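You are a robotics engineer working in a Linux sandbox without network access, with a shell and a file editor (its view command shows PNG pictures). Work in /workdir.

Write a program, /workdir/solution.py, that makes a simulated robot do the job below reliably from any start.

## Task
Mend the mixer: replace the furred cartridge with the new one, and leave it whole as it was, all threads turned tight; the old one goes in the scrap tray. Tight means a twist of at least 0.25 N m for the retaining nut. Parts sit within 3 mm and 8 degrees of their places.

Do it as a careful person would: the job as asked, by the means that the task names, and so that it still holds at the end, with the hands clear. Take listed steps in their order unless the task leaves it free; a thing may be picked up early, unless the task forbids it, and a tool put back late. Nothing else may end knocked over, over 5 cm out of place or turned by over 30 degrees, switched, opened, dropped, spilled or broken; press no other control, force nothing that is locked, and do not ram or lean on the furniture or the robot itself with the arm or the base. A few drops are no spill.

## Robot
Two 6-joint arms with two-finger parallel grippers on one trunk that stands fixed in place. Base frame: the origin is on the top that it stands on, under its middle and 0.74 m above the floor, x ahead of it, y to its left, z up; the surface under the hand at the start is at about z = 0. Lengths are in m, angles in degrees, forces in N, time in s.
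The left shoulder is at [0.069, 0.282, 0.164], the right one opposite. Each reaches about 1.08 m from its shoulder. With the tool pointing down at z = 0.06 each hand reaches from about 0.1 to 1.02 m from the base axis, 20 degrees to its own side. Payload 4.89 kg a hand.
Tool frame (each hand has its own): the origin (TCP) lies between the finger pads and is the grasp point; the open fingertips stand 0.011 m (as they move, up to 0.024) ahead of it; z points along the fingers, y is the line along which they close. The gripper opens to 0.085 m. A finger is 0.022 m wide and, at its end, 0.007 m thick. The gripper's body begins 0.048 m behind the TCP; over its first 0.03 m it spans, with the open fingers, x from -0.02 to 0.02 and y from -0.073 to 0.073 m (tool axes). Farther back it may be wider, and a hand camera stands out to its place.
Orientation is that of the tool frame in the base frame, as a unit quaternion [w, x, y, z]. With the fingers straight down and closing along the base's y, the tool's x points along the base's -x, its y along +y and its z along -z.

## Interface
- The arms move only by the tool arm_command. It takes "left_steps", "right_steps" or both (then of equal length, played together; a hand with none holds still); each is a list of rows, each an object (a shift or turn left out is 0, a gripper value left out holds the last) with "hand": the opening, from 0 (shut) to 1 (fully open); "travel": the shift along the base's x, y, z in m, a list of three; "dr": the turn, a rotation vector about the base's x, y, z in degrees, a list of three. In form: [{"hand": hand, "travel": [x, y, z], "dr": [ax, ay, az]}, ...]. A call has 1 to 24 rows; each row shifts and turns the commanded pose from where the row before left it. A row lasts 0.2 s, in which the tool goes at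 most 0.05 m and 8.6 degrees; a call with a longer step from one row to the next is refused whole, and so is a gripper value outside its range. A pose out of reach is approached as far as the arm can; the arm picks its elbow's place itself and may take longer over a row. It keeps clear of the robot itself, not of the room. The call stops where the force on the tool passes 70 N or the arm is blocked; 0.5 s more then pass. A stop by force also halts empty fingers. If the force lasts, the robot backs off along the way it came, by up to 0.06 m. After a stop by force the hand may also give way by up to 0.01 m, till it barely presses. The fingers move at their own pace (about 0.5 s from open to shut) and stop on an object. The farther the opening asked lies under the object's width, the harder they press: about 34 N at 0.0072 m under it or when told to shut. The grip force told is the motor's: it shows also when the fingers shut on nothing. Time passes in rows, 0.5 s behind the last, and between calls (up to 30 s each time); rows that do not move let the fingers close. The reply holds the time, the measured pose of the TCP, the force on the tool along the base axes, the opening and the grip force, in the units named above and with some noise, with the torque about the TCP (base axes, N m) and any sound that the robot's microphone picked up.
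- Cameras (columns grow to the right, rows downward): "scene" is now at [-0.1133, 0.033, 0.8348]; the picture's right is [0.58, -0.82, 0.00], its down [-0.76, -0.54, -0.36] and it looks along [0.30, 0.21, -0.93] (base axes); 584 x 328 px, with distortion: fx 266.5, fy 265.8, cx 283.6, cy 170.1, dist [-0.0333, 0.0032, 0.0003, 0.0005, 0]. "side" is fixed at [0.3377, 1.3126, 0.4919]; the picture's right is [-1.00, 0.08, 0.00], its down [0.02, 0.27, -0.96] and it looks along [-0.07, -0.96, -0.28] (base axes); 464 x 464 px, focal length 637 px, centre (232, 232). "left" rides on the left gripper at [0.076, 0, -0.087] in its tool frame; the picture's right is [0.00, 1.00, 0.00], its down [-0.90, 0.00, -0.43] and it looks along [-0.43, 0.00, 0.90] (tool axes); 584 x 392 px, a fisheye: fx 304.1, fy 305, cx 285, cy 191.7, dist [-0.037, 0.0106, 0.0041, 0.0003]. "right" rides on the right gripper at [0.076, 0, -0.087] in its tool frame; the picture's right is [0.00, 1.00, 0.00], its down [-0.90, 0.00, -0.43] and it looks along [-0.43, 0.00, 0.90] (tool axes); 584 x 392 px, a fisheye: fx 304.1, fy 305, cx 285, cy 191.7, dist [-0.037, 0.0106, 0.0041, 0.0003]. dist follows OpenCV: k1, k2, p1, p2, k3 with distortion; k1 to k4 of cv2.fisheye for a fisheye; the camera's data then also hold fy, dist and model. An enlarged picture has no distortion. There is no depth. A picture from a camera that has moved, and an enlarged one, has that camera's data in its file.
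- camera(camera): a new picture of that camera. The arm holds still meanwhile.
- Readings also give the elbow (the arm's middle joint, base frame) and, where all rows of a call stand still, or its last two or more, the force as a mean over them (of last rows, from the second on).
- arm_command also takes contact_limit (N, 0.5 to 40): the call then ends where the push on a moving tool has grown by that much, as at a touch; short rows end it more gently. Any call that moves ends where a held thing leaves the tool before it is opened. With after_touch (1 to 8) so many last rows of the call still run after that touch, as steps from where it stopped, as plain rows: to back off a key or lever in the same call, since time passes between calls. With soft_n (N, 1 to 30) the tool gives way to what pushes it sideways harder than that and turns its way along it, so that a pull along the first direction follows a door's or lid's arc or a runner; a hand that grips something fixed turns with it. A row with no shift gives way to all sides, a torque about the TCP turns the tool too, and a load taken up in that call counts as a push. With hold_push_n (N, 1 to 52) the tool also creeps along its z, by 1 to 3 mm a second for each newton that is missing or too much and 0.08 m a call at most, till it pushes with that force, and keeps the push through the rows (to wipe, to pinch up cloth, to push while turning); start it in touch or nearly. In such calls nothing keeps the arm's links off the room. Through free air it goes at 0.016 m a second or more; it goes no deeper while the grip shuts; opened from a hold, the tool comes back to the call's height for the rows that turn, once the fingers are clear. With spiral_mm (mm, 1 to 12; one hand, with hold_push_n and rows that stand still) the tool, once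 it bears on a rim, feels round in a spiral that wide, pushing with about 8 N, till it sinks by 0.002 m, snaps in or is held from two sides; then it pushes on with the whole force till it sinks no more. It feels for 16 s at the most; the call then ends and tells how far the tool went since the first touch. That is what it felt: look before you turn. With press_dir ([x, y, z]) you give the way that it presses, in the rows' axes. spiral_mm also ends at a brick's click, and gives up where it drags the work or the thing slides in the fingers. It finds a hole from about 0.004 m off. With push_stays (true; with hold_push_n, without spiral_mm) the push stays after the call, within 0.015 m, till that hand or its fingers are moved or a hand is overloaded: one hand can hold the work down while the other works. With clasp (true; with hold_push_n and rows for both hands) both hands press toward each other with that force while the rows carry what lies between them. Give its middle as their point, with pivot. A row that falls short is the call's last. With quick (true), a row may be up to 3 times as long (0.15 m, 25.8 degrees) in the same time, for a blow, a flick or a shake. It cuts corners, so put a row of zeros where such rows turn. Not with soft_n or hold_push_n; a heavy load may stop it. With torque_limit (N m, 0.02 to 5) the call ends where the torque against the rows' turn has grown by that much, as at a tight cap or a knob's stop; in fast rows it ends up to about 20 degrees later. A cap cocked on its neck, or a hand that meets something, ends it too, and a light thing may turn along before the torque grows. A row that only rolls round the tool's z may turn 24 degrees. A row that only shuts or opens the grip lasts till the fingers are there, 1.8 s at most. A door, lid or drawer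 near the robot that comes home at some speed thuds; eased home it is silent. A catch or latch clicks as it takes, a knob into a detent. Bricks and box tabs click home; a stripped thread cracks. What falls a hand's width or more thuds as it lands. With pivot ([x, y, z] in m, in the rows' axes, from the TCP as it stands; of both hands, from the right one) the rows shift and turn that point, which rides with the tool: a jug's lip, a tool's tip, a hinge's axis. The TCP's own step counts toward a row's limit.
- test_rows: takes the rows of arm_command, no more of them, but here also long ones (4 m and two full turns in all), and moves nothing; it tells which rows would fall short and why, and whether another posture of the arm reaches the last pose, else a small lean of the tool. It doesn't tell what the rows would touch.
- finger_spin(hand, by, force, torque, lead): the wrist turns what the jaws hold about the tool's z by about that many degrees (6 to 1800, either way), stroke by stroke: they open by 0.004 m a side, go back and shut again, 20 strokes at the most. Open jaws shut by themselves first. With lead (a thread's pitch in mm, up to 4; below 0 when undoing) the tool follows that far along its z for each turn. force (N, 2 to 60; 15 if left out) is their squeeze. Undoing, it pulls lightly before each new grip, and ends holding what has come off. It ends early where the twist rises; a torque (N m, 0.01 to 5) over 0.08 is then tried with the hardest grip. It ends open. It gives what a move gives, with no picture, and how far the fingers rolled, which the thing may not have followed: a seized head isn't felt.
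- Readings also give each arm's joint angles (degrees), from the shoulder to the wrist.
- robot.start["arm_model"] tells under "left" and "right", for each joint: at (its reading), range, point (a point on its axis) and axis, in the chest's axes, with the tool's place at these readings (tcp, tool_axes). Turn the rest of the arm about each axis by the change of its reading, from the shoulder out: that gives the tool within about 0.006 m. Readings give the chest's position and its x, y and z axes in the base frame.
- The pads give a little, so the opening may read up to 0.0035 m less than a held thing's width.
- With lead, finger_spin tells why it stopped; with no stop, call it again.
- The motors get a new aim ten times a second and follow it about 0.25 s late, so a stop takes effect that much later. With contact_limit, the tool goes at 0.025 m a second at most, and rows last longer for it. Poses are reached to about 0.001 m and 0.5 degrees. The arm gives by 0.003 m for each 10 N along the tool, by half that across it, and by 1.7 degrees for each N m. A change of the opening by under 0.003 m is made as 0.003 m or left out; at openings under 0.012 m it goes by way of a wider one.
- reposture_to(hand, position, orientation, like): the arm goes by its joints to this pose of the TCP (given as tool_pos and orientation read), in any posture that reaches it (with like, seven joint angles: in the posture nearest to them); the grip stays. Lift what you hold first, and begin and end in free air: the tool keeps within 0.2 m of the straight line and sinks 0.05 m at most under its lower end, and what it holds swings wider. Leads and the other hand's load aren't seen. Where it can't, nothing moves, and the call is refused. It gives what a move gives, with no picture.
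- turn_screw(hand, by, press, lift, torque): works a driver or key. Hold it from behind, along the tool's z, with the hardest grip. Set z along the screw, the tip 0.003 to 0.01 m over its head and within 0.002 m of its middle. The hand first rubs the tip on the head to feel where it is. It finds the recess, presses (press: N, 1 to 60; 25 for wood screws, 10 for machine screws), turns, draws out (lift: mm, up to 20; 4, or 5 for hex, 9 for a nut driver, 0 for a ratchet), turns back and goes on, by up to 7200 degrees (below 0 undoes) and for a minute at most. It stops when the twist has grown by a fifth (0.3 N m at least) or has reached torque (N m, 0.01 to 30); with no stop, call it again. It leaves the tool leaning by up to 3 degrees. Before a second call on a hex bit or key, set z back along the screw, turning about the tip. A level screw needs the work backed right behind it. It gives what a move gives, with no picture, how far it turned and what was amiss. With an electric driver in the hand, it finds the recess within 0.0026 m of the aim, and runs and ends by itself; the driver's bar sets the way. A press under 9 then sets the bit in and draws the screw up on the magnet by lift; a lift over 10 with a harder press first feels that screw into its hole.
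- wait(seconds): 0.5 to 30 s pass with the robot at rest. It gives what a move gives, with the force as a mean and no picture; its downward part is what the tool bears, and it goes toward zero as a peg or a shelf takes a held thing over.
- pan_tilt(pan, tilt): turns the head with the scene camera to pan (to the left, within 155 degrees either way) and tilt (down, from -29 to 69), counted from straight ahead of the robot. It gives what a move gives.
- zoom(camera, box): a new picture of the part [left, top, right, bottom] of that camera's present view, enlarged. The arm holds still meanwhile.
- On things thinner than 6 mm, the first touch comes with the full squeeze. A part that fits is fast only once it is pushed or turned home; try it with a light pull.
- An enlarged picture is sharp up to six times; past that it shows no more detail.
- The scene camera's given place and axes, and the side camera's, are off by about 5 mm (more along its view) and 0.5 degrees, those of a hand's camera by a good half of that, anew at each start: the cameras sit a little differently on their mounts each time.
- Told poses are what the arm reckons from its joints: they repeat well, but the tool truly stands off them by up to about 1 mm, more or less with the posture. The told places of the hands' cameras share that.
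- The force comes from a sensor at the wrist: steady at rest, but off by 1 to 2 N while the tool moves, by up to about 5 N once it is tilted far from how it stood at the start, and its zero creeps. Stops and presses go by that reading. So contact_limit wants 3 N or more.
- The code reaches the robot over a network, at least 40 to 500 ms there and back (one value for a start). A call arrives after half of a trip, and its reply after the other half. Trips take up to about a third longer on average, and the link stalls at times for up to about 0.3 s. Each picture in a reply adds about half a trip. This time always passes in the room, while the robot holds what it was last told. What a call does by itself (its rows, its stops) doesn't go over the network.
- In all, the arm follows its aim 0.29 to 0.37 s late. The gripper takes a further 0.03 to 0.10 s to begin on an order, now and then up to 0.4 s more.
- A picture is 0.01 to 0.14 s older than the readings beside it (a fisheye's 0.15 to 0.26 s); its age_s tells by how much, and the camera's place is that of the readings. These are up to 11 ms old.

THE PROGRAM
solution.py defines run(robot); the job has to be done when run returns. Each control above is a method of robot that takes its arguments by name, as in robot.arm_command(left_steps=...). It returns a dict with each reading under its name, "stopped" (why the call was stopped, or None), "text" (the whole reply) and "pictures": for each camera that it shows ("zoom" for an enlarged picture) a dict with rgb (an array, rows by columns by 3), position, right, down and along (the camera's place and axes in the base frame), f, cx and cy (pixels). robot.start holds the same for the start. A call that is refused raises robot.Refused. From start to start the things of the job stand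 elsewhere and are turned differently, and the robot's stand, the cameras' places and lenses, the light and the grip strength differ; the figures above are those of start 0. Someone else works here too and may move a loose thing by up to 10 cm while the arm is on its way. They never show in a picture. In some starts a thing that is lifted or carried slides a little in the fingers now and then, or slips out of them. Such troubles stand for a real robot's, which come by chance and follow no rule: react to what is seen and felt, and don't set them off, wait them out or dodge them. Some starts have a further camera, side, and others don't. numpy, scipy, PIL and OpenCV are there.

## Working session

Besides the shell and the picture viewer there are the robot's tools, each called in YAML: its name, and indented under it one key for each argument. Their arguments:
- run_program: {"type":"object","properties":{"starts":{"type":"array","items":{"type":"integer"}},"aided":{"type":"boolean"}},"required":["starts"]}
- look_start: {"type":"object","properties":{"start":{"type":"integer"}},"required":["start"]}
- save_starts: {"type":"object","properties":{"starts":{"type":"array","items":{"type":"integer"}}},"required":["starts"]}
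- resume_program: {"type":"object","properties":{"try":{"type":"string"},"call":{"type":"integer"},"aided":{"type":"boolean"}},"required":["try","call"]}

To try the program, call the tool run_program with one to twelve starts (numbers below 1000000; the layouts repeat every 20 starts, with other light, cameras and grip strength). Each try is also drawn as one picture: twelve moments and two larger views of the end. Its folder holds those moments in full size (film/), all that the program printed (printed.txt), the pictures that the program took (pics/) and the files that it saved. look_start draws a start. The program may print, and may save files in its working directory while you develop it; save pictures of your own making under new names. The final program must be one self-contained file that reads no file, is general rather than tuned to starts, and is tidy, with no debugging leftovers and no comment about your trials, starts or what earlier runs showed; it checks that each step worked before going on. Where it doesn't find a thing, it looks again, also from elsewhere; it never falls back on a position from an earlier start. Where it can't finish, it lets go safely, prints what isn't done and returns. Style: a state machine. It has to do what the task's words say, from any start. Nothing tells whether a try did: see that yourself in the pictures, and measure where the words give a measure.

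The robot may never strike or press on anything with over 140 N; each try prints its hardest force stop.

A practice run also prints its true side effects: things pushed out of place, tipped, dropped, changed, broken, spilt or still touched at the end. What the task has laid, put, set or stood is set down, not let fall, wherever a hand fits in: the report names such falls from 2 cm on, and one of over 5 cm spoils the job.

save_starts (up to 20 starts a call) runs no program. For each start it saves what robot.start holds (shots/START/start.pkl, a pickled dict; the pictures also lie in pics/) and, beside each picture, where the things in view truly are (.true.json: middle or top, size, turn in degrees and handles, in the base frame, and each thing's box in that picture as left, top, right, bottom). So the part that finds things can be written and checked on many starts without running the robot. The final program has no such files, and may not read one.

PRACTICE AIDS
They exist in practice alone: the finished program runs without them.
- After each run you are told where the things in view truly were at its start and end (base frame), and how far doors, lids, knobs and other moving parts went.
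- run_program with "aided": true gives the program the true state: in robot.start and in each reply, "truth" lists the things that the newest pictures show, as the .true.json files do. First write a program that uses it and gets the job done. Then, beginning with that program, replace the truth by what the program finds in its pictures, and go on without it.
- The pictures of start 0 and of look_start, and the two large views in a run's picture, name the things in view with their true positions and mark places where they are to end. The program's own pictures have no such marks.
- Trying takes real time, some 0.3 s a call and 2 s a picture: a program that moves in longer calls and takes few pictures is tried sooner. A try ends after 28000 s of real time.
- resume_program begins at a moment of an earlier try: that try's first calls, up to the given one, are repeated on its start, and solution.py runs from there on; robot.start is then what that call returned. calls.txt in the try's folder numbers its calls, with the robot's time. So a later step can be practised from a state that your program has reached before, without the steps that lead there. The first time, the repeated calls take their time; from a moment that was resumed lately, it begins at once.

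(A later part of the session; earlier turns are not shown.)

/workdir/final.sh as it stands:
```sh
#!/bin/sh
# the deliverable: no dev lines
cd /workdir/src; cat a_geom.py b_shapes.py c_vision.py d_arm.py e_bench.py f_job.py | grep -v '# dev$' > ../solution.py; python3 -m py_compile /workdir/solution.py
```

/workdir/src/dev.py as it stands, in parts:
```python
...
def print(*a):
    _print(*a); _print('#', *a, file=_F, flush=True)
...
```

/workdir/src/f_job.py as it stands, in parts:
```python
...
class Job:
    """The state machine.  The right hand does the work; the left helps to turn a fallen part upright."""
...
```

```bash
cd /workdir && cat src/f_job.py | grep -v '# dev$' | sed -n '420,700p'; ls runs/058_start138/pics | tail -24; cat dev/load.py | head -40
```

```text
        arm = self.right
        spot = raised(self.choose_spot(arm), HOVER)
        beside = [frame(0.11 * frame(yaw=yaw)[:3, 0]) @ spot @ inv(arm.held) for yaw in range(0, 360, 20)]
        options = [Option(norm((pose - arm.pose)[:3, 3]), pose, arm.opening) for pose in beside]
        self.travel(arm, self.choose(arm, options, "come down beside the scrap tray").pose, rest=1)
        self.see_held()
        arm.move(raised(arm.pose, (spot @ inv(arm.held))[2, 3] - arm.height))
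        arm.feel(spot @ inv(arm.held), 4, 0.005)
        return self.lay_down

    def lay_down(self):
        """Sets the held part down by feel."""
        arm = self.left if self.left.load else self.right
        part = arm.load
        spot = self.choose_spot(arm)
        self.travel(arm, raised(spot, HOVER) @ inv(arm.held), rest=1)
        if arm is self.right:
            self.see_held()
        if arm.feel(raised(spot, 0.008) @ inv(arm.held), 4, 0.005):
            self.bench.others.append(Prism(level(spot, 0), 0, 0, 0, 0.03, 0.04))
            raise Trouble(f"something lies where the {part.name} was to go")
        if not arm.feel(raised(spot, -0.012) @ inv(arm.held), 4, 0.001):
            raise Trouble(f"the {part.name} does not reach the table")
        pose = arm.pose @ arm.held
        arm.release()
        floor = TRAY_FLOOR if part is OLD else 0
        self.bench.places[part] = level(pose, floor) if lean_of(pose) < 45 else raised(pose, (spot - pose)[2, 3])
        arm.move(backed(arm.pose, 0.045))
        return self.resume

    def pick_up(self):
        """Takes a standing part from the table."""
        arm, part = self.right, self.part
        self.lost_at = self.bench.places[part][:2, 3]
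        pose = self.see_standing(part, self.bench.places.pop(part))
        if part is NEW:
            pose = self.see_lug(pose)
        choice = self.choose_grasp(part, pose, [part.grasp, *part.pinches])
        self.take(arm, part, choice.grasp, choice.pose)
        upright = choice.grasp is part.grasp
        if upright and part in (NEW, LEVER):
            arm.held = inv(choice.pose) @ pose
        self.lift(0.012)
        if not upright:
            raise Trouble(f"the {part.name} stood too close to something and has to be set down in the open")
        return self.put_on

    def put_on(self):
        """Lowers the held part onto its seat."""
        arm, part = self.right, self.part
        self.see_mixer(yaw_of(arm.pose) - yaw_of(arm.pose @ arm.held))
        if not self.see_held():
            raise Trouble(f"the {part.name} is not seen in the fingers")
        goal = self.bench.seat(part) @ inv(arm.held)
        arm.move(raised(goal, (0.131 if part is NEW else STEM_TOP + 0.004) - part.seat), rest=1)
        for limit in (6, 8, 10, 12):
            arm.feel(raised(goal, -0.004), limit, 0.0025)
            if arm.height - goal[2, 3] < part.play:
                arm.release()
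                self.bench.mounted.append(part)
                arm.rise_to(OVER_MIXER)
                return self.fasten
            arm.shift(0.002)
        self.lift(0.02)
        raise Trouble(f"the {part.name} does not go on")

    def fasten(self):
        """Presses or screws home the part that has been put on."""
        arm, part = self.right, self.part
        if part in (NUT, DOME, LEVER):
            self.see_seated(part)
        if part in (DOME, LEVER):
            self.press_home(part)
        if part is NUT:
            self.screw()
            arm.rise_to(OVER_MIXER)
            arm.spin(arm.roll(self.bench.mixer @ NUT.grasp.pose) - arm.roll(arm.pose))
        return self.inspect

    def inspect(self):
        """Makes sure that the part sits home."""
        part = self.part
        if self.see_seated(part) > (0.004 if part is RING else 0.002):
            self.steps.insert(0, (part, "off"))
            raise Trouble(f"the {part.name} does not sit home")
        if part in (DOME, LEVER) and self.right.click == "pop":
            raise Trouble(f"the {part.name} has sprung loose")
        self.steps.pop(0)
        return self.resume

    def search(self):
        """Looks for a part that has slipped or been moved: where the table has changed, on the mixer, and around."""
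        bench, part = self.bench, self.part
        view = self.overview()
        changes = Map(view, 0.012).changes(bench.table, bench.solids())
        likely = [(place, bench.floors(place)) for place in changes]
        likely.append((bench.mixer[:2, 3], part.seat + np.array([0, 0.012, 0.025])))
        nearby = self.lost_at + corners((0, 0.07, -0.07), (0, 0.07, -0.07), (0,))[:, :2]
        around = [(place, bench.floors(place)) for place in nearby]
        sightings = [(None, 0.8 * part.sure)]
        for place, floors in sorted(likely, key=lambda spot: norm(spot[0] - self.lost_at)) + around:
            with suppress(Cramped):
                sightings.append(self.see_lost(part, place, floors))
            self.found, quality = best(sightings)
            if quality > part.sure:
                break
        if self.found is None:
            raise Trouble(f"the {part.name} is not to be found")
        self.lost_at = apply(self.found, part.middle)[:2]
        return self.retrieve

    def retrieve(self):
        """Deals with the found part by how it lies."""
        bench, part, pose = self.bench, self.part, self.found
        if bench.on_seat(part, pose):
            bench.mounted.append(part)
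        elif part is OLD and bench.in_scrap(part, pose):
            bench.places[part] = pose
        elif part is not OLD and lean_of(pose) < 8 and pose[2, 3] < PLATE_TOP + 0.004 and self.troubles[part] < 2:
            bench.places[part] = level(pose, min((0, TRAY_FLOOR, PLATE_TOP), key=lambda floor: abs(floor - pose[2, 3])))
        else:
            try:
                choice = self.choose_grasp(part, pose, part.pinches)
            except Cramped:
                return self.drag
            self.take(self.right, part, choice.grasp, choice.pose)
            self.lift(0.04)
        return self.resume

    def drag(self):
        """Draws a part that the fingers cannot get round into the open, with the fingertips on it."""
        arm, part, opening = self.right, self.part, 0.013
        middle = apply(self.found, (0, 0, min(part.height / 2, 0.015)))
        top = np.r_[middle[:2], apply(self.found, part.box)[:, 2].max()]
        options = [Option(abs(pitch) / 30 + abs(yaw - 180) / 400,
                          frame(top) @ tilted(yaw, 0, pitch) @ downward((0, 0, FINGERTIP), 0), opening)
                   for yaw in range(0, 360, 15) for pitch in FROM_ABOVE]
        goal = self.choose(arm, options, f"get at the {part.name}").pose
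        way = self.bench.way_out(middle)
        self.travel(arm, backed(goal, 0.02), opening)
        if arm.feel(backed(goal, -0.035), 4, 0.003):
            arm.play(arm.rows([frame(way) @ arm.pose], 0.005), hold_push_n=5)
        arm.move(backed(arm.pose, 0.06))
        self.lost_at = middle[:2] + way[:2]
        raise Trouble(f"the {part.name} lay too close to something to be taken")

    def hand_over(self):
        """The left hand takes from its top a part that the right holds from below or from the side."""
        left, right, part = self.left, self.right, self.part
        options = []
        for roll in range(0, 360, 30):
            for turn in right.grasp.turns:
                pose = MEETING @ frame(yaw=roll)
                give, take = pose @ inv(right.held), pose @ frame(yaw=turn) @ part.grasp.pose
                if right.spans(give) and left.spans(take) and give[2, 2] < 0.3:
                    cameras = norm((give @ right.mount - take @ left.mount)[:3, 3])
                    awkward = (abs(right.roll(give)) + abs(left.roll(take))) / 400 + give[2, 2] - 5 * cameras
                    options.append((awkward - 0.2 * right.spans(backed(give, 0.07)), give, turn))
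        if not options:
            raise Trouble(f"the hands find no way to turn the {part.name} over")
        _, give, turn = min(options, key=lambda option: option[0])
        self.travel(right, downward(MEETING[:3, 3] - (0, 0.1, 0), 180))
        right.move(give, rest=2)
        self.see_held()
        self.parked = False
        self.swing_left(NEAR)
        take = right.pose @ right.held @ frame(yaw=turn) @ part.grasp.pose
        left.move(backed(take, 0.12))
        self.take(left, part, part.grasp, take)
        right.release()
        right.move(backed(right.pose, 0.08), downward((0.40, -0.22, 0.55), 180))
        left.move(downward(MEETING[:3, 3], 180))
        return self.lay_down

    def finish(self):
        """Makes sure that the old cartridge is still in the scrap tray, and takes the hand away."""
        bench = self.bench
        self.see_scrap()
        pose = bench.places[OLD]
        view = self.right.look(apply(pose, grown(OLD.box, 0.04)))
        pose, quality = find(view, OLD.shape, [pose], 0.03, (3, 3, 3, 4, 4, 10))
        if quality < 0.45 or not bench.in_scrap(OLD, pose):
            del bench.places[OLD]
            self.steps.append((OLD, "off"))
            raise Trouble("the old cartridge is not seen in the scrap tray")
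        self.right.rise_to(0.3)
        print("The mixer is mended.")

    def give_up(self):
        """Puts down what is held, takes the hands away and tells what is left to do."""
        for arm in (self.left, self.right):
            with suppress(Trouble, self.robot.Refused):
                if arm.load and arm.load not in self.bench.mounted:
                    self.lay_down()
            with suppress(Trouble, self.robot.Refused):
                if arm.load:
                    arm.feel(raised(arm.pose, -arm.height), 4, 0.004)
                    arm.release()
                arm.rise_to(OVER_MIXER)
        left = [f"take the {part.name} off" if way == "off" else f"put the {part.name} on" for part, way in self.steps]
        print("Not done:", ", ".join(left) or "the last look into the scrap tray")

    def run(self):
        state = self.resume
        while state:
            try:
                state = state()
            except (Trouble, self.robot.Refused, ValueError) as trouble:
                print(f"Trouble: {trouble}")
                self.troubles[self.part] += 1
                self.surveyed &= not isinstance(trouble, Moved)
                if state not in (self.pick_up, self.search, self.retrieve, self.drag):
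                    self.lost_at = (self.right if self.parked else self.left).pose[:2, 3]
                state = self.resume if self.troubles[self.part] < ATTEMPTS else self.give_up


def run(robot):
    Job(robot).run()
280_zoom.json
280_zoom.png
289_zoom.json
289_zoom.png
290_zoom.json
290_zoom.png
293_zoom.json
293_zoom.png
300_zoom.json
300_zoom.png
301_zoom.json
301_zoom.png
308_zoom.json
308_zoom.png
309_zoom.json
309_zoom.png
320_zoom.json
320_zoom.png
321_zoom.json
321_zoom.png
323_zoom.json
323_zoom.png
324_zoom.json
324_zoom.png
import pickle,os,sys,glob,time
from PIL import Image
for f in ('a_geom','b_shapes','c_vision','d_arm','e_bench'): exec(open(f'/workdir/src/{f}.py').read())
def LOG(*a): print(*a)
np.set_printoptions(precision=3,suppress=True,linewidth=170)
def views(run):
    run=glob.glob(f'/workdir/runs/{run}*')[0]
    L=pickle.load(open(run+'/views.pkl','rb'));out=[]
    files=sorted(f for f in glob.glob(run+'/pics/*_zoom.png'))
    import json
    J=[json.load(open(f[:-3]+'json')) for f in files]
    k=0
    for m in L:
        for j in range(k,len(files)):
            d=J[j]
            if abs(d.get('f',d.get('focal_px',0))-m['f'])<.06: break
        else: continue
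        k=j+1
        v=View(dict(rgb=np.array(Image.open(files[j]).convert('RGB')),f=m['f'],cx=m['cx'],cy=m['cy']),m['cam'].copy());v.meta=m;v.file=files[j];v.tag=m.get('tag') or ''
        r=m['reading'];side=m.get('side','right')
        if r and v.tag!='survey' and 'scene' not in v.tag:
            w,x,y,z=r[side+'_orientation'];v.tool=m.get('tool',frame(r[side+'_tool_pos'],rotation=Rotation.from_quat([x,y,z,w]).as_matrix()))
            half=r[side+'_gripper_width']/2
            fingers = [block(-0.0125, 0.0125, y, y + 0.012, -0.03, 0.026) for y in (half + 0.0003, -half - 0.0123)]
            links = [block(-0.022, 0.022, y, y + 0.04, -0.08, -0.005) for y in (half + 0.0003, -half - 0.0403)]
            v.blinds=placed(fingers+links,v.tool)
        v.truth={t['name']:t for t in m['truth'] or []}
        out.append(v)
    return out
def tagged(V,t): return [v for v in V if v.tag==t][0]
def draw(v,shape,pose,reach=.0006,z=2):
    im=cv2.resize(np.array(Image.open(v.file).convert('RGB')),None,fx=z,fy=z,interpolation=cv2.INTER_CUBIC)
    E=shape.visible(v,pose)
    if len(E):
        px,_,_=drawn(v,pose,E);q,n,w=match(v,pose,E,reach)
        for a,b,c in zip(px,q,w):
            ok=c>0 and norm(a-b)<max(.7,.00035*v.scale(pose[:3,3]))
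            cv2.circle(im,tuple(int(t) for t in (a+.5)*z),2,(0,255,0) if ok else (255,0,255),-1)
    return im
def sheet(ims,out,cols=3,size=520):
```

```bash
cd /workdir && grep -n "^LEVER\|^DOME\|^NUT\|^RING\|^OLD\|^NEW\|play" src/b_shapes.py src/e_bench.py | head -30; grep -n "click" src/*.py
```

```text
src/b_shapes.py:187:LEVER_SOLIDS = [tube(23.3, 1.2, 20), *placed([block(-35, 35, -10, 10, -2.3, 2.3)], HANDLE)]
src/b_shapes.py:222:    play          how high over its seat it may stand before it is fastened
src/b_shapes.py:229:                 squeeze=10, play=3, swivel=FIXED, sure=0.65, handle=()):
src/b_shapes.py:232:        self.squeeze, self.play, self.swivel, self.sure = squeeze * MM, play * MM, swivel, sure
src/b_shapes.py:253:LEVER = Part("lever", Shape(lever_edges, LEVER_SOLIDS),
src/b_shapes.py:260:DOME = Part("dome", Shape(dome_edges, [tube(25.8, 1, 25, 22)]),
src/b_shapes.py:264:NUT = Part("nut", Shape(nut_edges, [tube(22.8, 1, 21.5, 20)]),
src/b_shapes.py:265:           radius=24, height=22, seat=119, width=47, grip=24, play=6.5,
src/b_shapes.py:268:RING = Part("ring", Shape(ring_edges, [], white=Shape(ring_face, [])),
src/b_shapes.py:272:OLD, NEW = (Part(name, Shape(edges, CARTRIDGE),
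src/e_bench.py:49:        return (norm(off[:2, 3]) < 0.004 and -0.003 < off[2, 3] < part.play and lean_of(off) < 8
src/d_arm.py:43:    click is the last sound of a push fit: a snap as it takes, a pop as it lets go.
src/d_arm.py:53:        self.load = self.grasp = self.held = self.click = None
src/d_arm.py:150:                self.click = [self.click, *re.findall("snap|pop", heard)][-1]
src/f_job.py:268:            LOG('  pull', arm.push, round((arm.height - start) * 1000, 1), [arm.click])  # dev
src/f_job.py:271:                LOG('  rock', arm.push, round((arm.height - start) * 1000, 1), [arm.click])  # dev
src/f_job.py:282:        arm.click, free = None, arm.force
src/f_job.py:288:            if arm.push > 52 or arm.click == "snap":
src/f_job.py:290:        LOG('  pressed', [arm.click], arm.push, round((arm.height - top[2, 3]) * 1000, 1), (arm.force - free)[:2])  # dev
src/f_job.py:528:        if part in (DOME, LEVER) and self.right.click == "pop":
```

```bash
cd /workdir && cat x.sh; ls exp* dev 2>/dev/null | head -60; grep -h "pressed" runs/*/trace.txt | awk '{$1="";print}' | sed 's/\[[-0-9. ]*\]$//' | tail -50; sed -n 135,175p src/d_arm.py
```

```text
#!/bin/sh
# experiment: stdin defines run(robot)
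cd /workdir/src; cat > /tmp/exp.py; cat a_geom.py b_shapes.py c_vision.py d_arm.py e_bench.py f_job.py /tmp/exp.py dev.py > ../solution.py; python3 -m py_compile /workdir/solution.py
dev:
fallback_032.py
fallback_049.py
fallback_057.py
geo0.py
geo1.py
geo2.py
geo3.py
geo4.py
geo5.py
hc.py
inject.py
load.py
lost.py
lv.py
names.py
neg.py
reach.py
rest.py
sky.py
spots.py
sub.py
surv.py
t.py
t2.py
t3.py
vis.py
 pressed ['heard: snap'] 11.7 0.0
 pressed ['heard: snap'] 43.9 0.2
 pressed ['heard: snap'] 20.7 -0.4
 pressed ['heard: snap'] 33.2 -0.2
 pressed ['heard: snap'] 20.3 0.1
 pressed ['heard: snap'] 23.8 0.3
 pressed ['heard: snap'] 12.7 0.5
 pressed ['heard: snap'] 19.6 1.0
 pressed ['heard: snap'] 20.7 0.5
 pressed ['heard: snap'] 41.9 0.9
 pressed ['heard: snap'] 22.0 0.6
 pressed ['heard: snap'] 26.5 0.6
 pressed ['snap'] 27.0 0.0 
 pressed ['snap'] 25.7 0.1 
 pressed ['snap'] 20.0 -0.4 
 pressed ['snap'] 26.3 -0.1 
 pressed ['snap'] 22.9 0.3 
 pressed ['snap'] 29.7 0.4 
 pressed ['snap'] 20.8 0.3 
 pressed ['snap'] 41.9 0.4 
 pressed ['snap'] 19.7 0.1 
 pressed ['snap'] 25.8 0.1 
 pressed ['snap'] 19.4 -0.2 
 pressed ['snap'] 24.7 0.4 
 pressed ['snap'] 19.8 -0.3 
 pressed ['snap'] 39.8 0.2 
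 pressed ['snap'] 20.8 0.5 
 pressed ['snap'] 43.0 0.8 
 pressed ['snap'] 13.7 0.2 
 pressed ['snap'] 25.6 0.4 
 pressed ['snap'] 20.4 0.0 
 pressed ['snap'] 28.4 0.2 
 pressed ['snap'] 18.5 0.1 
 pressed ['snap'] 30.7 0.6 
 pressed ['snap'] 13.3 0.0 
 pressed ['snap'] 40.2 0.4 
 pressed ['snap'] 22.5 7.8 
 pressed ['snap'] 23.6 0.2 
 pressed ['snap'] 43.6 0.6 
 pressed ['snap'] 21.0 0.0 
 pressed ['snap'] 32.2 0.2 
 pressed ['snap'] 27.0 0.3 
 pressed ['snap'] 34.4 0.7 
 pressed ['snap'] 20.6 0.2 
 pressed ['snap'] 39.8 0.7 
 pressed ['snap'] 16.9 0.6 
 pressed ['snap'] 43.9 0.8 
 pressed ['snap'] 18.6 0.4 
 pressed ['snap'] 38.8 0.5 
 pressed ['snap'] 19.6 0.2 

    def rows(self, goals, pace=0.048, swing=8.3):
        poses = [self.pose]
        for goal in goals:
            poses += self.way(poses[-1], goal, pace, swing)[1:]
        return [row(b[:3, 3] - a[:3, 3], rotation_between(a, b)) for a, b in zip(poses, poses[1:])]

    # ---- motion

    def play(self, rows, **options):
        """Plays the rows; tells whether a touch or a twist has ended them."""
        for first in range(0, len(rows), 24):
            self.reading = self.robot.arm_command(**{self.side + "_steps": rows[first:first + 24]}, **options)
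            stopped = self.reading["stopped"]
            for heard in re.findall("heard: (.*)", self.reading["text"]):
                self.click = [self.click, *re.findall("snap|pop", heard)][-1]
            if self.load and (self.opening < self.grasp.width - 3 * MM or "left the tool" in (stopped or "")):
                name = self.load.name
                self.release()
                raise Trouble(f"the {name} has slipped from the fingers")
            if re.search(f"{self.side} [a-z ]+ leant on|on something outside", self.reading["text"]):
                self.shy_away()
            if stopped:
                return True
        return False

    def shy_away(self):
        """Lifts the arm off what it has met, and keeps that place in mind."""
        wrist = self.wrist(self.pose)
        self.bumps.append(Prism(level(wrist @ frame((self.WRIST_IN, self.WRIST_SIDE, 0)), 0), 0, 0, 0, 0.07, wrist[2, 3]))
        self.reading = self.robot.arm_command(**{self.side + "_steps": [row((0, 0, 0.02))] * 4})
        raise Cramped(f"the {self.side} arm has met something")

    def move(self, *goals, opening=None, rest=0):
        """Goes through free air."""
        for way in (goals, goals[-1:]):
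            rows = self.rows(way) + [{}] * rest
            if opening is not None:
                rows[0] = dict(rows[0], hand=self.share(opening))
            if self.play(rows):
                raise Trouble(f"the {self.side} arm was stopped: {self.reading['stopped']}")
```

```bash
cd /workdir && ./x.sh <<'EOF'
def run(robot):
    print(robot.start["text"][:900])
    job = Job(robot)
    arm = job.right
    print("heard so far", re.findall("heard: (.*)", robot.start["text"]), "force", robot.start["right_force"])
EOF
echo ok
```

```text
ok
```

resume_program:
  try: "058_start138"
  call: 277

```text
start 138: the program ran to its end; ended at 430 s after 2 calls; force stops 0; side effects: mx lever is still touched; picture: runs/059_start138/film.png
truly, at the start (base frame, m): guest room mixer middle [0.237, 0.133, 0.064], turned -105.0 degrees; new cartridge middle [0.273, 0.375, 0.038], turned -98.0 degrees; dome cover middle [0.26, 0.127, 0.131], turned -105.0 degrees; tap lever middle [0.227, 0.136, 0.167], turned -105.0 degrees; scrap top [0.295, -0.106, 0.004], turned -57.0 degrees; mixer leaflet middle [0.512, 0.373, 0.133], turned -97.0 degrees; plant bay light switch middle [0.46, -0.455, 0.344], turned to 18.0 degrees (shut 0.0, open 18.0); scrap tray middle [0.295, -0.106, 0.015], turned -57.0 degrees; spares tray middle [0.274, 0.374, 0.006], turned -98.0 degrees
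truly, at the end (base frame, m): guest room mixer middle [0.237, 0.133, 0.064], turned -107.0 degrees; new cartridge middle [0.259, 0.127, 0.133], turned -106.0 degrees; dome cover middle [0.26, 0.126, 0.131], turned -106.0 degrees; tap lever middle [0.227, 0.136, 0.168], turned -107.0 degrees; furred cartridge middle [0.292, -0.108, 0.038], turned -90.0 degrees; scrap top [0.295, -0.106, 0.004], turned -57.0 degrees; scrap tray middle [0.295, -0.106, 0.015], turned -57.0 degrees; spares tray middle [0.274, 0.374, 0.006], turned -98.0 degrees; mixer leaflet middle [0.512, 0.373, 0.133], turned -97.0 degrees
truly, parts that move: plant bay light switch turns from 0 (shut) to 18 (open) degrees: 18 at the start, 18 to 18 on the way, 18 at the end; teal welcome box lid flap turns from 90 (shut) to 0 (open) degrees: -0 at the start, -0 to -0 on the way, -0 at the end
time: 429.7
left_tool_pos: [-0.3242, 0.7412, 0.4506]
left_orientation: [0.0, 0.977, -0.214, -0.002]
left_force: [0.1, 0.6, 0.6]
left_mean force: [0.07, 0.62, 0.78]
left_moment: [-0.09, 0.02, -0.01]
left_gripper_width: 0.0853
left_gripper_force: 0.2
left_joint angles: [-155.6, 0.5, 0.0, 74.3, 75.0, 90.1, -0.3]
left_elbow: [0.06, 0.4279, 0.5891]
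right_tool_pos: [0.2599, 0.127, 0.1996]
right_orientation: [0.002, 0.144, 0.99, 0.003]
right_force: [-0.8, -3.5, 31.7]
right_mean force: [-1.07, -3.4, 31.91]
right_moment: [-0.35, 0.26, 0.04]
right_gripper_width: 0.0132
right_gripper_force: 1.8
right_joint angles: [56.7, 13.3, 0.0, 97.1, 110.8, 90.1, 73.3]
right_elbow: [0.1078, -0.335, 0.5779]
right joints allow a turn about the tool's z of: [100.0, -240.0]
chest position: [0.0, -0.0001, 0.164]
chest axes: [[1.0, 0.0, 0.0003], [0.0, 1.0, 0.0001], [-0.0003, -0.0001, 1.0]]
head pan, tilt: [-0.1, 62.1
KeyError: 'left'
```

```bash
cd /workdir && sed -n 250,262p src/b_shapes.py; grep -n "FINGERTIP *=" src/*.py; cat > solution.py <<'EOF'
import re
def run(robot):
    print("heard:", re.findall("heard: (.*)", robot.start["text"]))
    def go(rows):
        r = robot.arm_command(right_steps=rows)
        print([round(v, 4) for v in r["right_tool_pos"]], r["right_force"], r["right_gripper_width"], re.findall("heard: (.*)", r["text"]), r["stopped"])
        return r
    r = go([{"travel": [0, 0, 0.015]}, {"travel": [0, 0, 0.015]}, {}, {}])
    r = go([{"hand": 0.8}, {}, {}, {}])
    print(r["right_tool_pos"])
EOF
```

```text
FROM_ABOVE, FROM_BELOW, ASLANT = (0, 15, -15, 30, -30), (180, 165, 195, 150, 210), (60, -60)
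LEVER = Part("lever", Shape(lever_edges, LEVER_SOLIDS),
             radius=24, height=25, seat=151, width=48, grip=25.6, swivel=5, sure=0.48,
             handle=np.vstack([corners((46, 69, 92), (-11, 11), (25,)), corners((92,), (-11, 11), (32,))]),
             rests=[tilted(yaw, roll, 4 * (abs(roll) > 90))
                    for roll in (0, 30, -30, 90, -90, 150, -150, 180) for yaw in range(0, 360, 8)],
             pinches=(pinches((50, 0, 22.7), 22, FROM_ABOVE[:3] + FROM_BELOW[:3], (0,), rolls=(0, 180))
                      + pinches((50, 0, 22.7), 7, (8, 188), (0,), rolls=(90, -90))))
DOME = Part("dome", Shape(dome_edges, [tube(25.8, 1, 25, 22)]),
            radius=26, height=33, seat=115, width=52, grip=28,
            rests=attitudes((0, 25, 45, 90, 155, 180), 20),
src/b_shapes.py:193:FINGERTIP = 0.023   # how far the fingertips stand ahead of the TCP
```

resume_program:
  try: "058_start138"
  call: 277

```text
start 138: the program ran to its end; ended at 433 s after 2 calls; force stops 0; side effects: none; picture: runs/060_start138/film.png
truly, at the start (base frame, m): guest room mixer middle [0.237, 0.133, 0.064], turned -105.0 degrees; new cartridge middle [0.273, 0.375, 0.038], turned -98.0 degrees; dome cover middle [0.26, 0.127, 0.131], turned -105.0 degrees; tap lever middle [0.227, 0.136, 0.167], turned -105.0 degrees; scrap top [0.295, -0.106, 0.004], turned -57.0 degrees; mixer leaflet middle [0.512, 0.373, 0.133], turned -97.0 degrees; plant bay light switch middle [0.46, -0.455, 0.344], turned to 18.0 degrees (shut 0.0, open 18.0); scrap tray middle [0.295, -0.106, 0.015], turned -57.0 degrees; spares tray middle [0.274, 0.374, 0.006], turned -98.0 degrees
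truly, at the end (base frame, m): guest room mixer middle [0.237, 0.133, 0.064], turned -107.0 degrees; dome cover middle [0.26, 0.126, 0.131], turned -106.0 degrees; tap lever middle [0.227, 0.136, 0.168], turned -107.0 degrees; furred cartridge middle [0.292, -0.108, 0.038], turned -90.0 degrees; scrap top [0.295, -0.106, 0.004], turned -57.0 degrees; scrap tray middle [0.295, -0.106, 0.015], turned -57.0 degrees; spares tray middle [0.274, 0.374, 0.006], turned -98.0 degrees; mixer leaflet middle [0.512, 0.373, 0.133], turned -97.0 degrees
truly, parts that move: plant bay light switch turns from 0 (shut) to 18 (open) degrees: 18 at the start, 18 to 18 on the way, 18 at the end
heard: ['snap']
[0.2596, 0.1259, 0.2156] [0.5, 0.3, -1.1] 0.0127 [] None
[0.2596, 0.1259, 0.2156] [0.3, 0.3, -1.2] 0.068 [] None
[0.2596, 0.1259, 0.2156]
```

```bash
cd /workdir && cat > solution.py <<'EOF'
import re
def run(robot):
    def go(rows, **k):
        r = robot.arm_command(right_steps=rows, **k)
        print([round(v, 4) for v in r["right_tool_pos"]], r["right_force"], r["right_gripper_width"], re.findall("heard: (.*)", r["text"]), r["stopped"])
        return r
    r = go([{"travel": [0, 0, 0.015]}, {"travel": [0, 0, 0.015]}, {}, {}])
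    r = go([{"hand": 0.75}, {}, {}, {}])
    r = go([{"travel": [0, 0, (0.1766 - r["right_tool_pos"][2]) / 8]}] * 8 + [{}, {}], contact_limit=8)
    r = go([{"hand": 0.44}, {}, {}, {}])
    for _ in range(3):
        r = go([{"travel": [0, 0, 0.001]}, {}, {}, {}])
    r = go([{"travel": [0, 0, -0.003]}, {}, {}])
    r = go([{"hand": 0.75}, {}, {}, {}])
    r = go([{"travel": [0, 0, 0.03]}] * 2)
EOF
```

```text
(no output)
```

resume_program:
  try: "058_start138"
  call: 277

```text
start 138: the program ran to its end; ended at 447 s after 10 calls; force stops 0; side effects: none; picture: runs/061_start138/film.png
truly, at the start (base frame, m): guest room mixer middle [0.237, 0.133, 0.064], turned -105.0 degrees; new cartridge middle [0.273, 0.375, 0.038], turned -98.0 degrees; dome cover middle [0.26, 0.127, 0.131], turned -105.0 degrees; tap lever middle [0.227, 0.136, 0.167], turned -105.0 degrees; scrap top [0.295, -0.106, 0.004], turned -57.0 degrees; mixer leaflet middle [0.512, 0.373, 0.133], turned -97.0 degrees; plant bay light switch middle [0.46, -0.455, 0.344], turned to 18.0 degrees (shut 0.0, open 18.0); scrap tray middle [0.295, -0.106, 0.015], turned -57.0 degrees; spares tray middle [0.274, 0.374, 0.006], turned -98.0 degrees
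truly, at the end (base frame, m): guest room mixer middle [0.237, 0.133, 0.064], turned -107.0 degrees; dome cover middle [0.26, 0.126, 0.131], turned -106.0 degrees; tap lever middle [0.227, 0.136, 0.168], turned -107.0 degrees; furred cartridge middle [0.292, -0.108, 0.038], turned -90.0 degrees; scrap top [0.295, -0.106, 0.004], turned -57.0 degrees; scrap tray middle [0.295, -0.106, 0.015], turned -57.0 degrees; spares tray middle [0.274, 0.374, 0.006], turned -98.0 degrees; mixer leaflet middle [0.512, 0.373, 0.133], turned -97.0 degrees
truly, parts that move: plant bay light switch turns from 0 (shut) to 18 (open) degrees: 18 at the start, 18 to 18 on the way, 18 at the end
[0.2596, 0.1259, 0.2156] [0.5, 0.3, -1.1] 0.0127 [] None
[0.2596, 0.1259, 0.2156] [0.5, 0.4, -1.2] 0.064 [] None
[0.2598, 0.1261, 0.1766] [0.6, 0.1, -0.3] 0.064 [] None
[0.2599, 0.1267, 0.1772] [0.9, 2.5, 0.6] 0.048 [] None
[0.2599, 0.1267, 0.1772] [3.3, 0.5, -0.4] 0.048 [] None
[0.2599, 0.1267, 0.1772] [3.8, 1.2, -2.9] 0.048 [] None
[0.2599, 0.1267, 0.1772] [4.1, 1.6, -5.3] 0.048 [] None
[0.2599, 0.1267, 0.1772] [3.4, 0.6, -0.5] 0.048 [] None
[0.2595, 0.1266, 0.1769] [0.3, 0.1, -0.7] 0.064 [] None
[0.2595, 0.1264, 0.2365] [0.1, 0.1, -1.3] 0.064 [] None
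```

```bash
cd /workdir && ./final.sh && md5sum solution.py dev/fallback_057.py runs/058_start138/solution.py && grep -nE "open\(|pickle|truth|LOG|# dev|start [0-9]|trial|earlier run|import " solution.py; python3 - <<'EOF'
from PIL import Image
import glob
runs = sorted(glob.glob('/workdir/runs/057_*') + glob.glob('/workdir/runs/058_*'), key=lambda r: r[-3:])
W, H = 400, 290
sheet = Image.new('RGB', (W * 4, H * 5))
from PIL import ImageDraw
for k, r in enumerate(runs):
    im = Image.open(sorted(glob.glob(r + '/film/*.png'))[-1]).convert('RGB')
    w, h = im.size
    im = im.crop((int(.22 * w), int(.27 * h), int(.68 * w), int(.86 * h))).resize((W, H), Image.LANCZOS)
    ImageDraw.Draw(im).text((4, 4), r[-3:], fill=(255, 255, 0))
    sheet.paste(im, (k % 4 * W, k // 4 * H))
sheet.save('/workdir/dev/ends_057_058.png')
print(len(runs))
EOF
for r in runs/057_* runs/058_*; do echo "$r: $(tr '\n' '|' < $r/printed.txt)"; done
```

```text
bdad8f52a88bf394ce2563d62b3798c2  solution.py
bdad8f52a88bf394ce2563d62b3798c2  dev/fallback_057.py
bdad8f52a88bf394ce2563d62b3798c2  runs/058_start138/solution.py
6:import re
7:from collections import Counter, namedtuple
8:from contextlib import suppress
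10:import cv2
11:import numpy as np
12:from numpy.linalg import inv, norm
13:from scipy.spatial.transform import Rotation
20
runs/057_start120: The mixer is mended.|
runs/057_start121: The mixer is mended.|
runs/057_start122: The mixer is mended.|
runs/057_start123: The mixer is mended.|
runs/057_start124: The mixer is mended.|
runs/057_start125: Trouble: the lever has slipped from the fingers|The mixer is mended.|
runs/057_start126: The mixer is mended.|
runs/057_start127: The mixer is mended.|
runs/057_start132: Trouble: the fingers have missed the ring|Trouble: the ring is not where it was|Trouble: the nut has slipped from the fingers|Trouble: the fingers met something on their way to the nut|Trouble: the lever has sprung loose|The mixer is mended.|
runs/057_start134: Trouble: the lever has slipped from the fingers|The mixer is mended.|
runs/058_start128: The mixer is mended.|
runs/058_start129: The mixer is mended.|
runs/058_start130: The mixer is mended.|
runs/058_start131: Trouble: the fingers have missed the ring|The mixer is mended.|
runs/058_start133: The mixer is mended.|
runs/058_start135: The mixer is mended.|
runs/058_start136: The mixer is mended.|
runs/058_start137: The mixer is mended.|
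runs/058_start138: The mixer is mended.|
runs/058_start139: The mixer is mended.|
```

View /workdir/dev/ends_057_058.png

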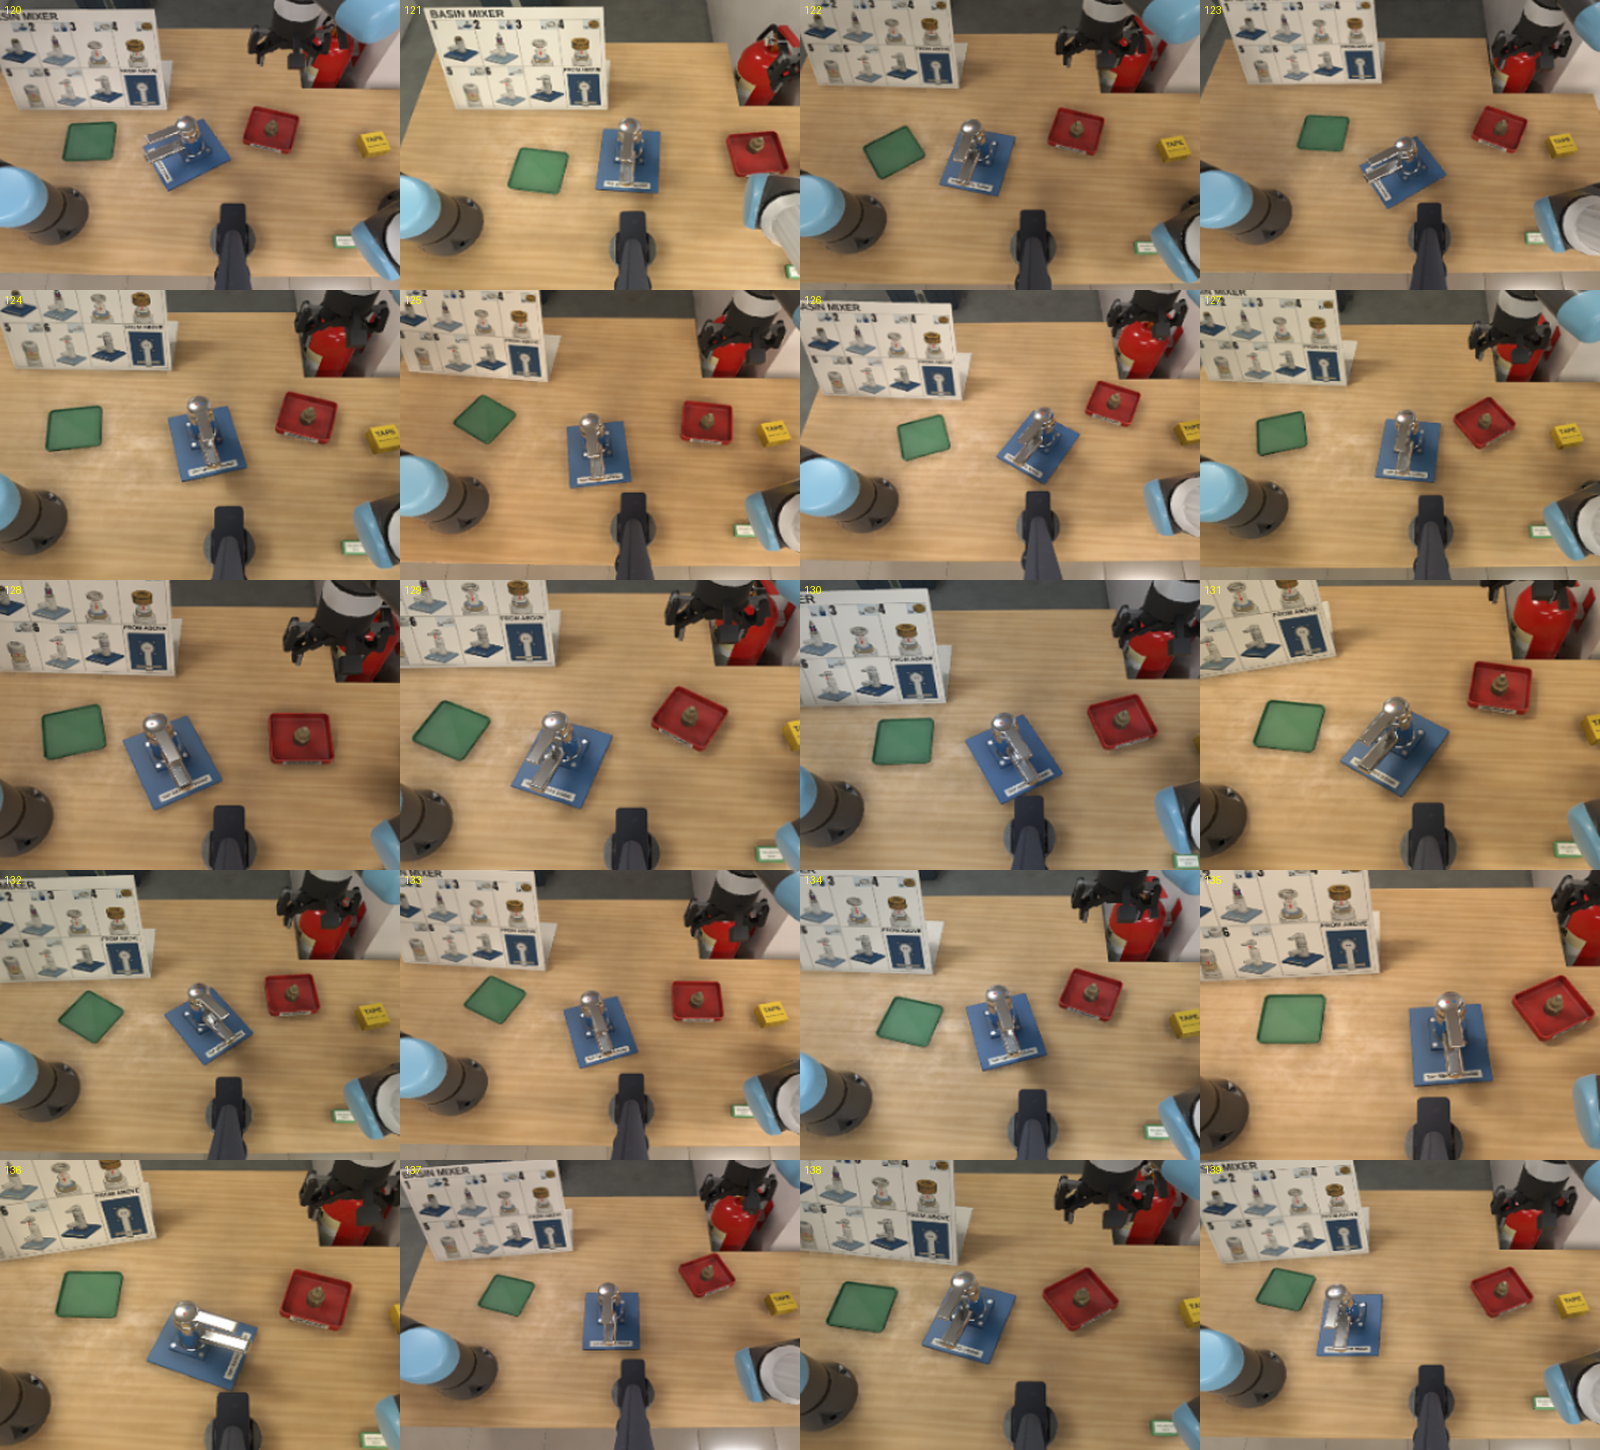

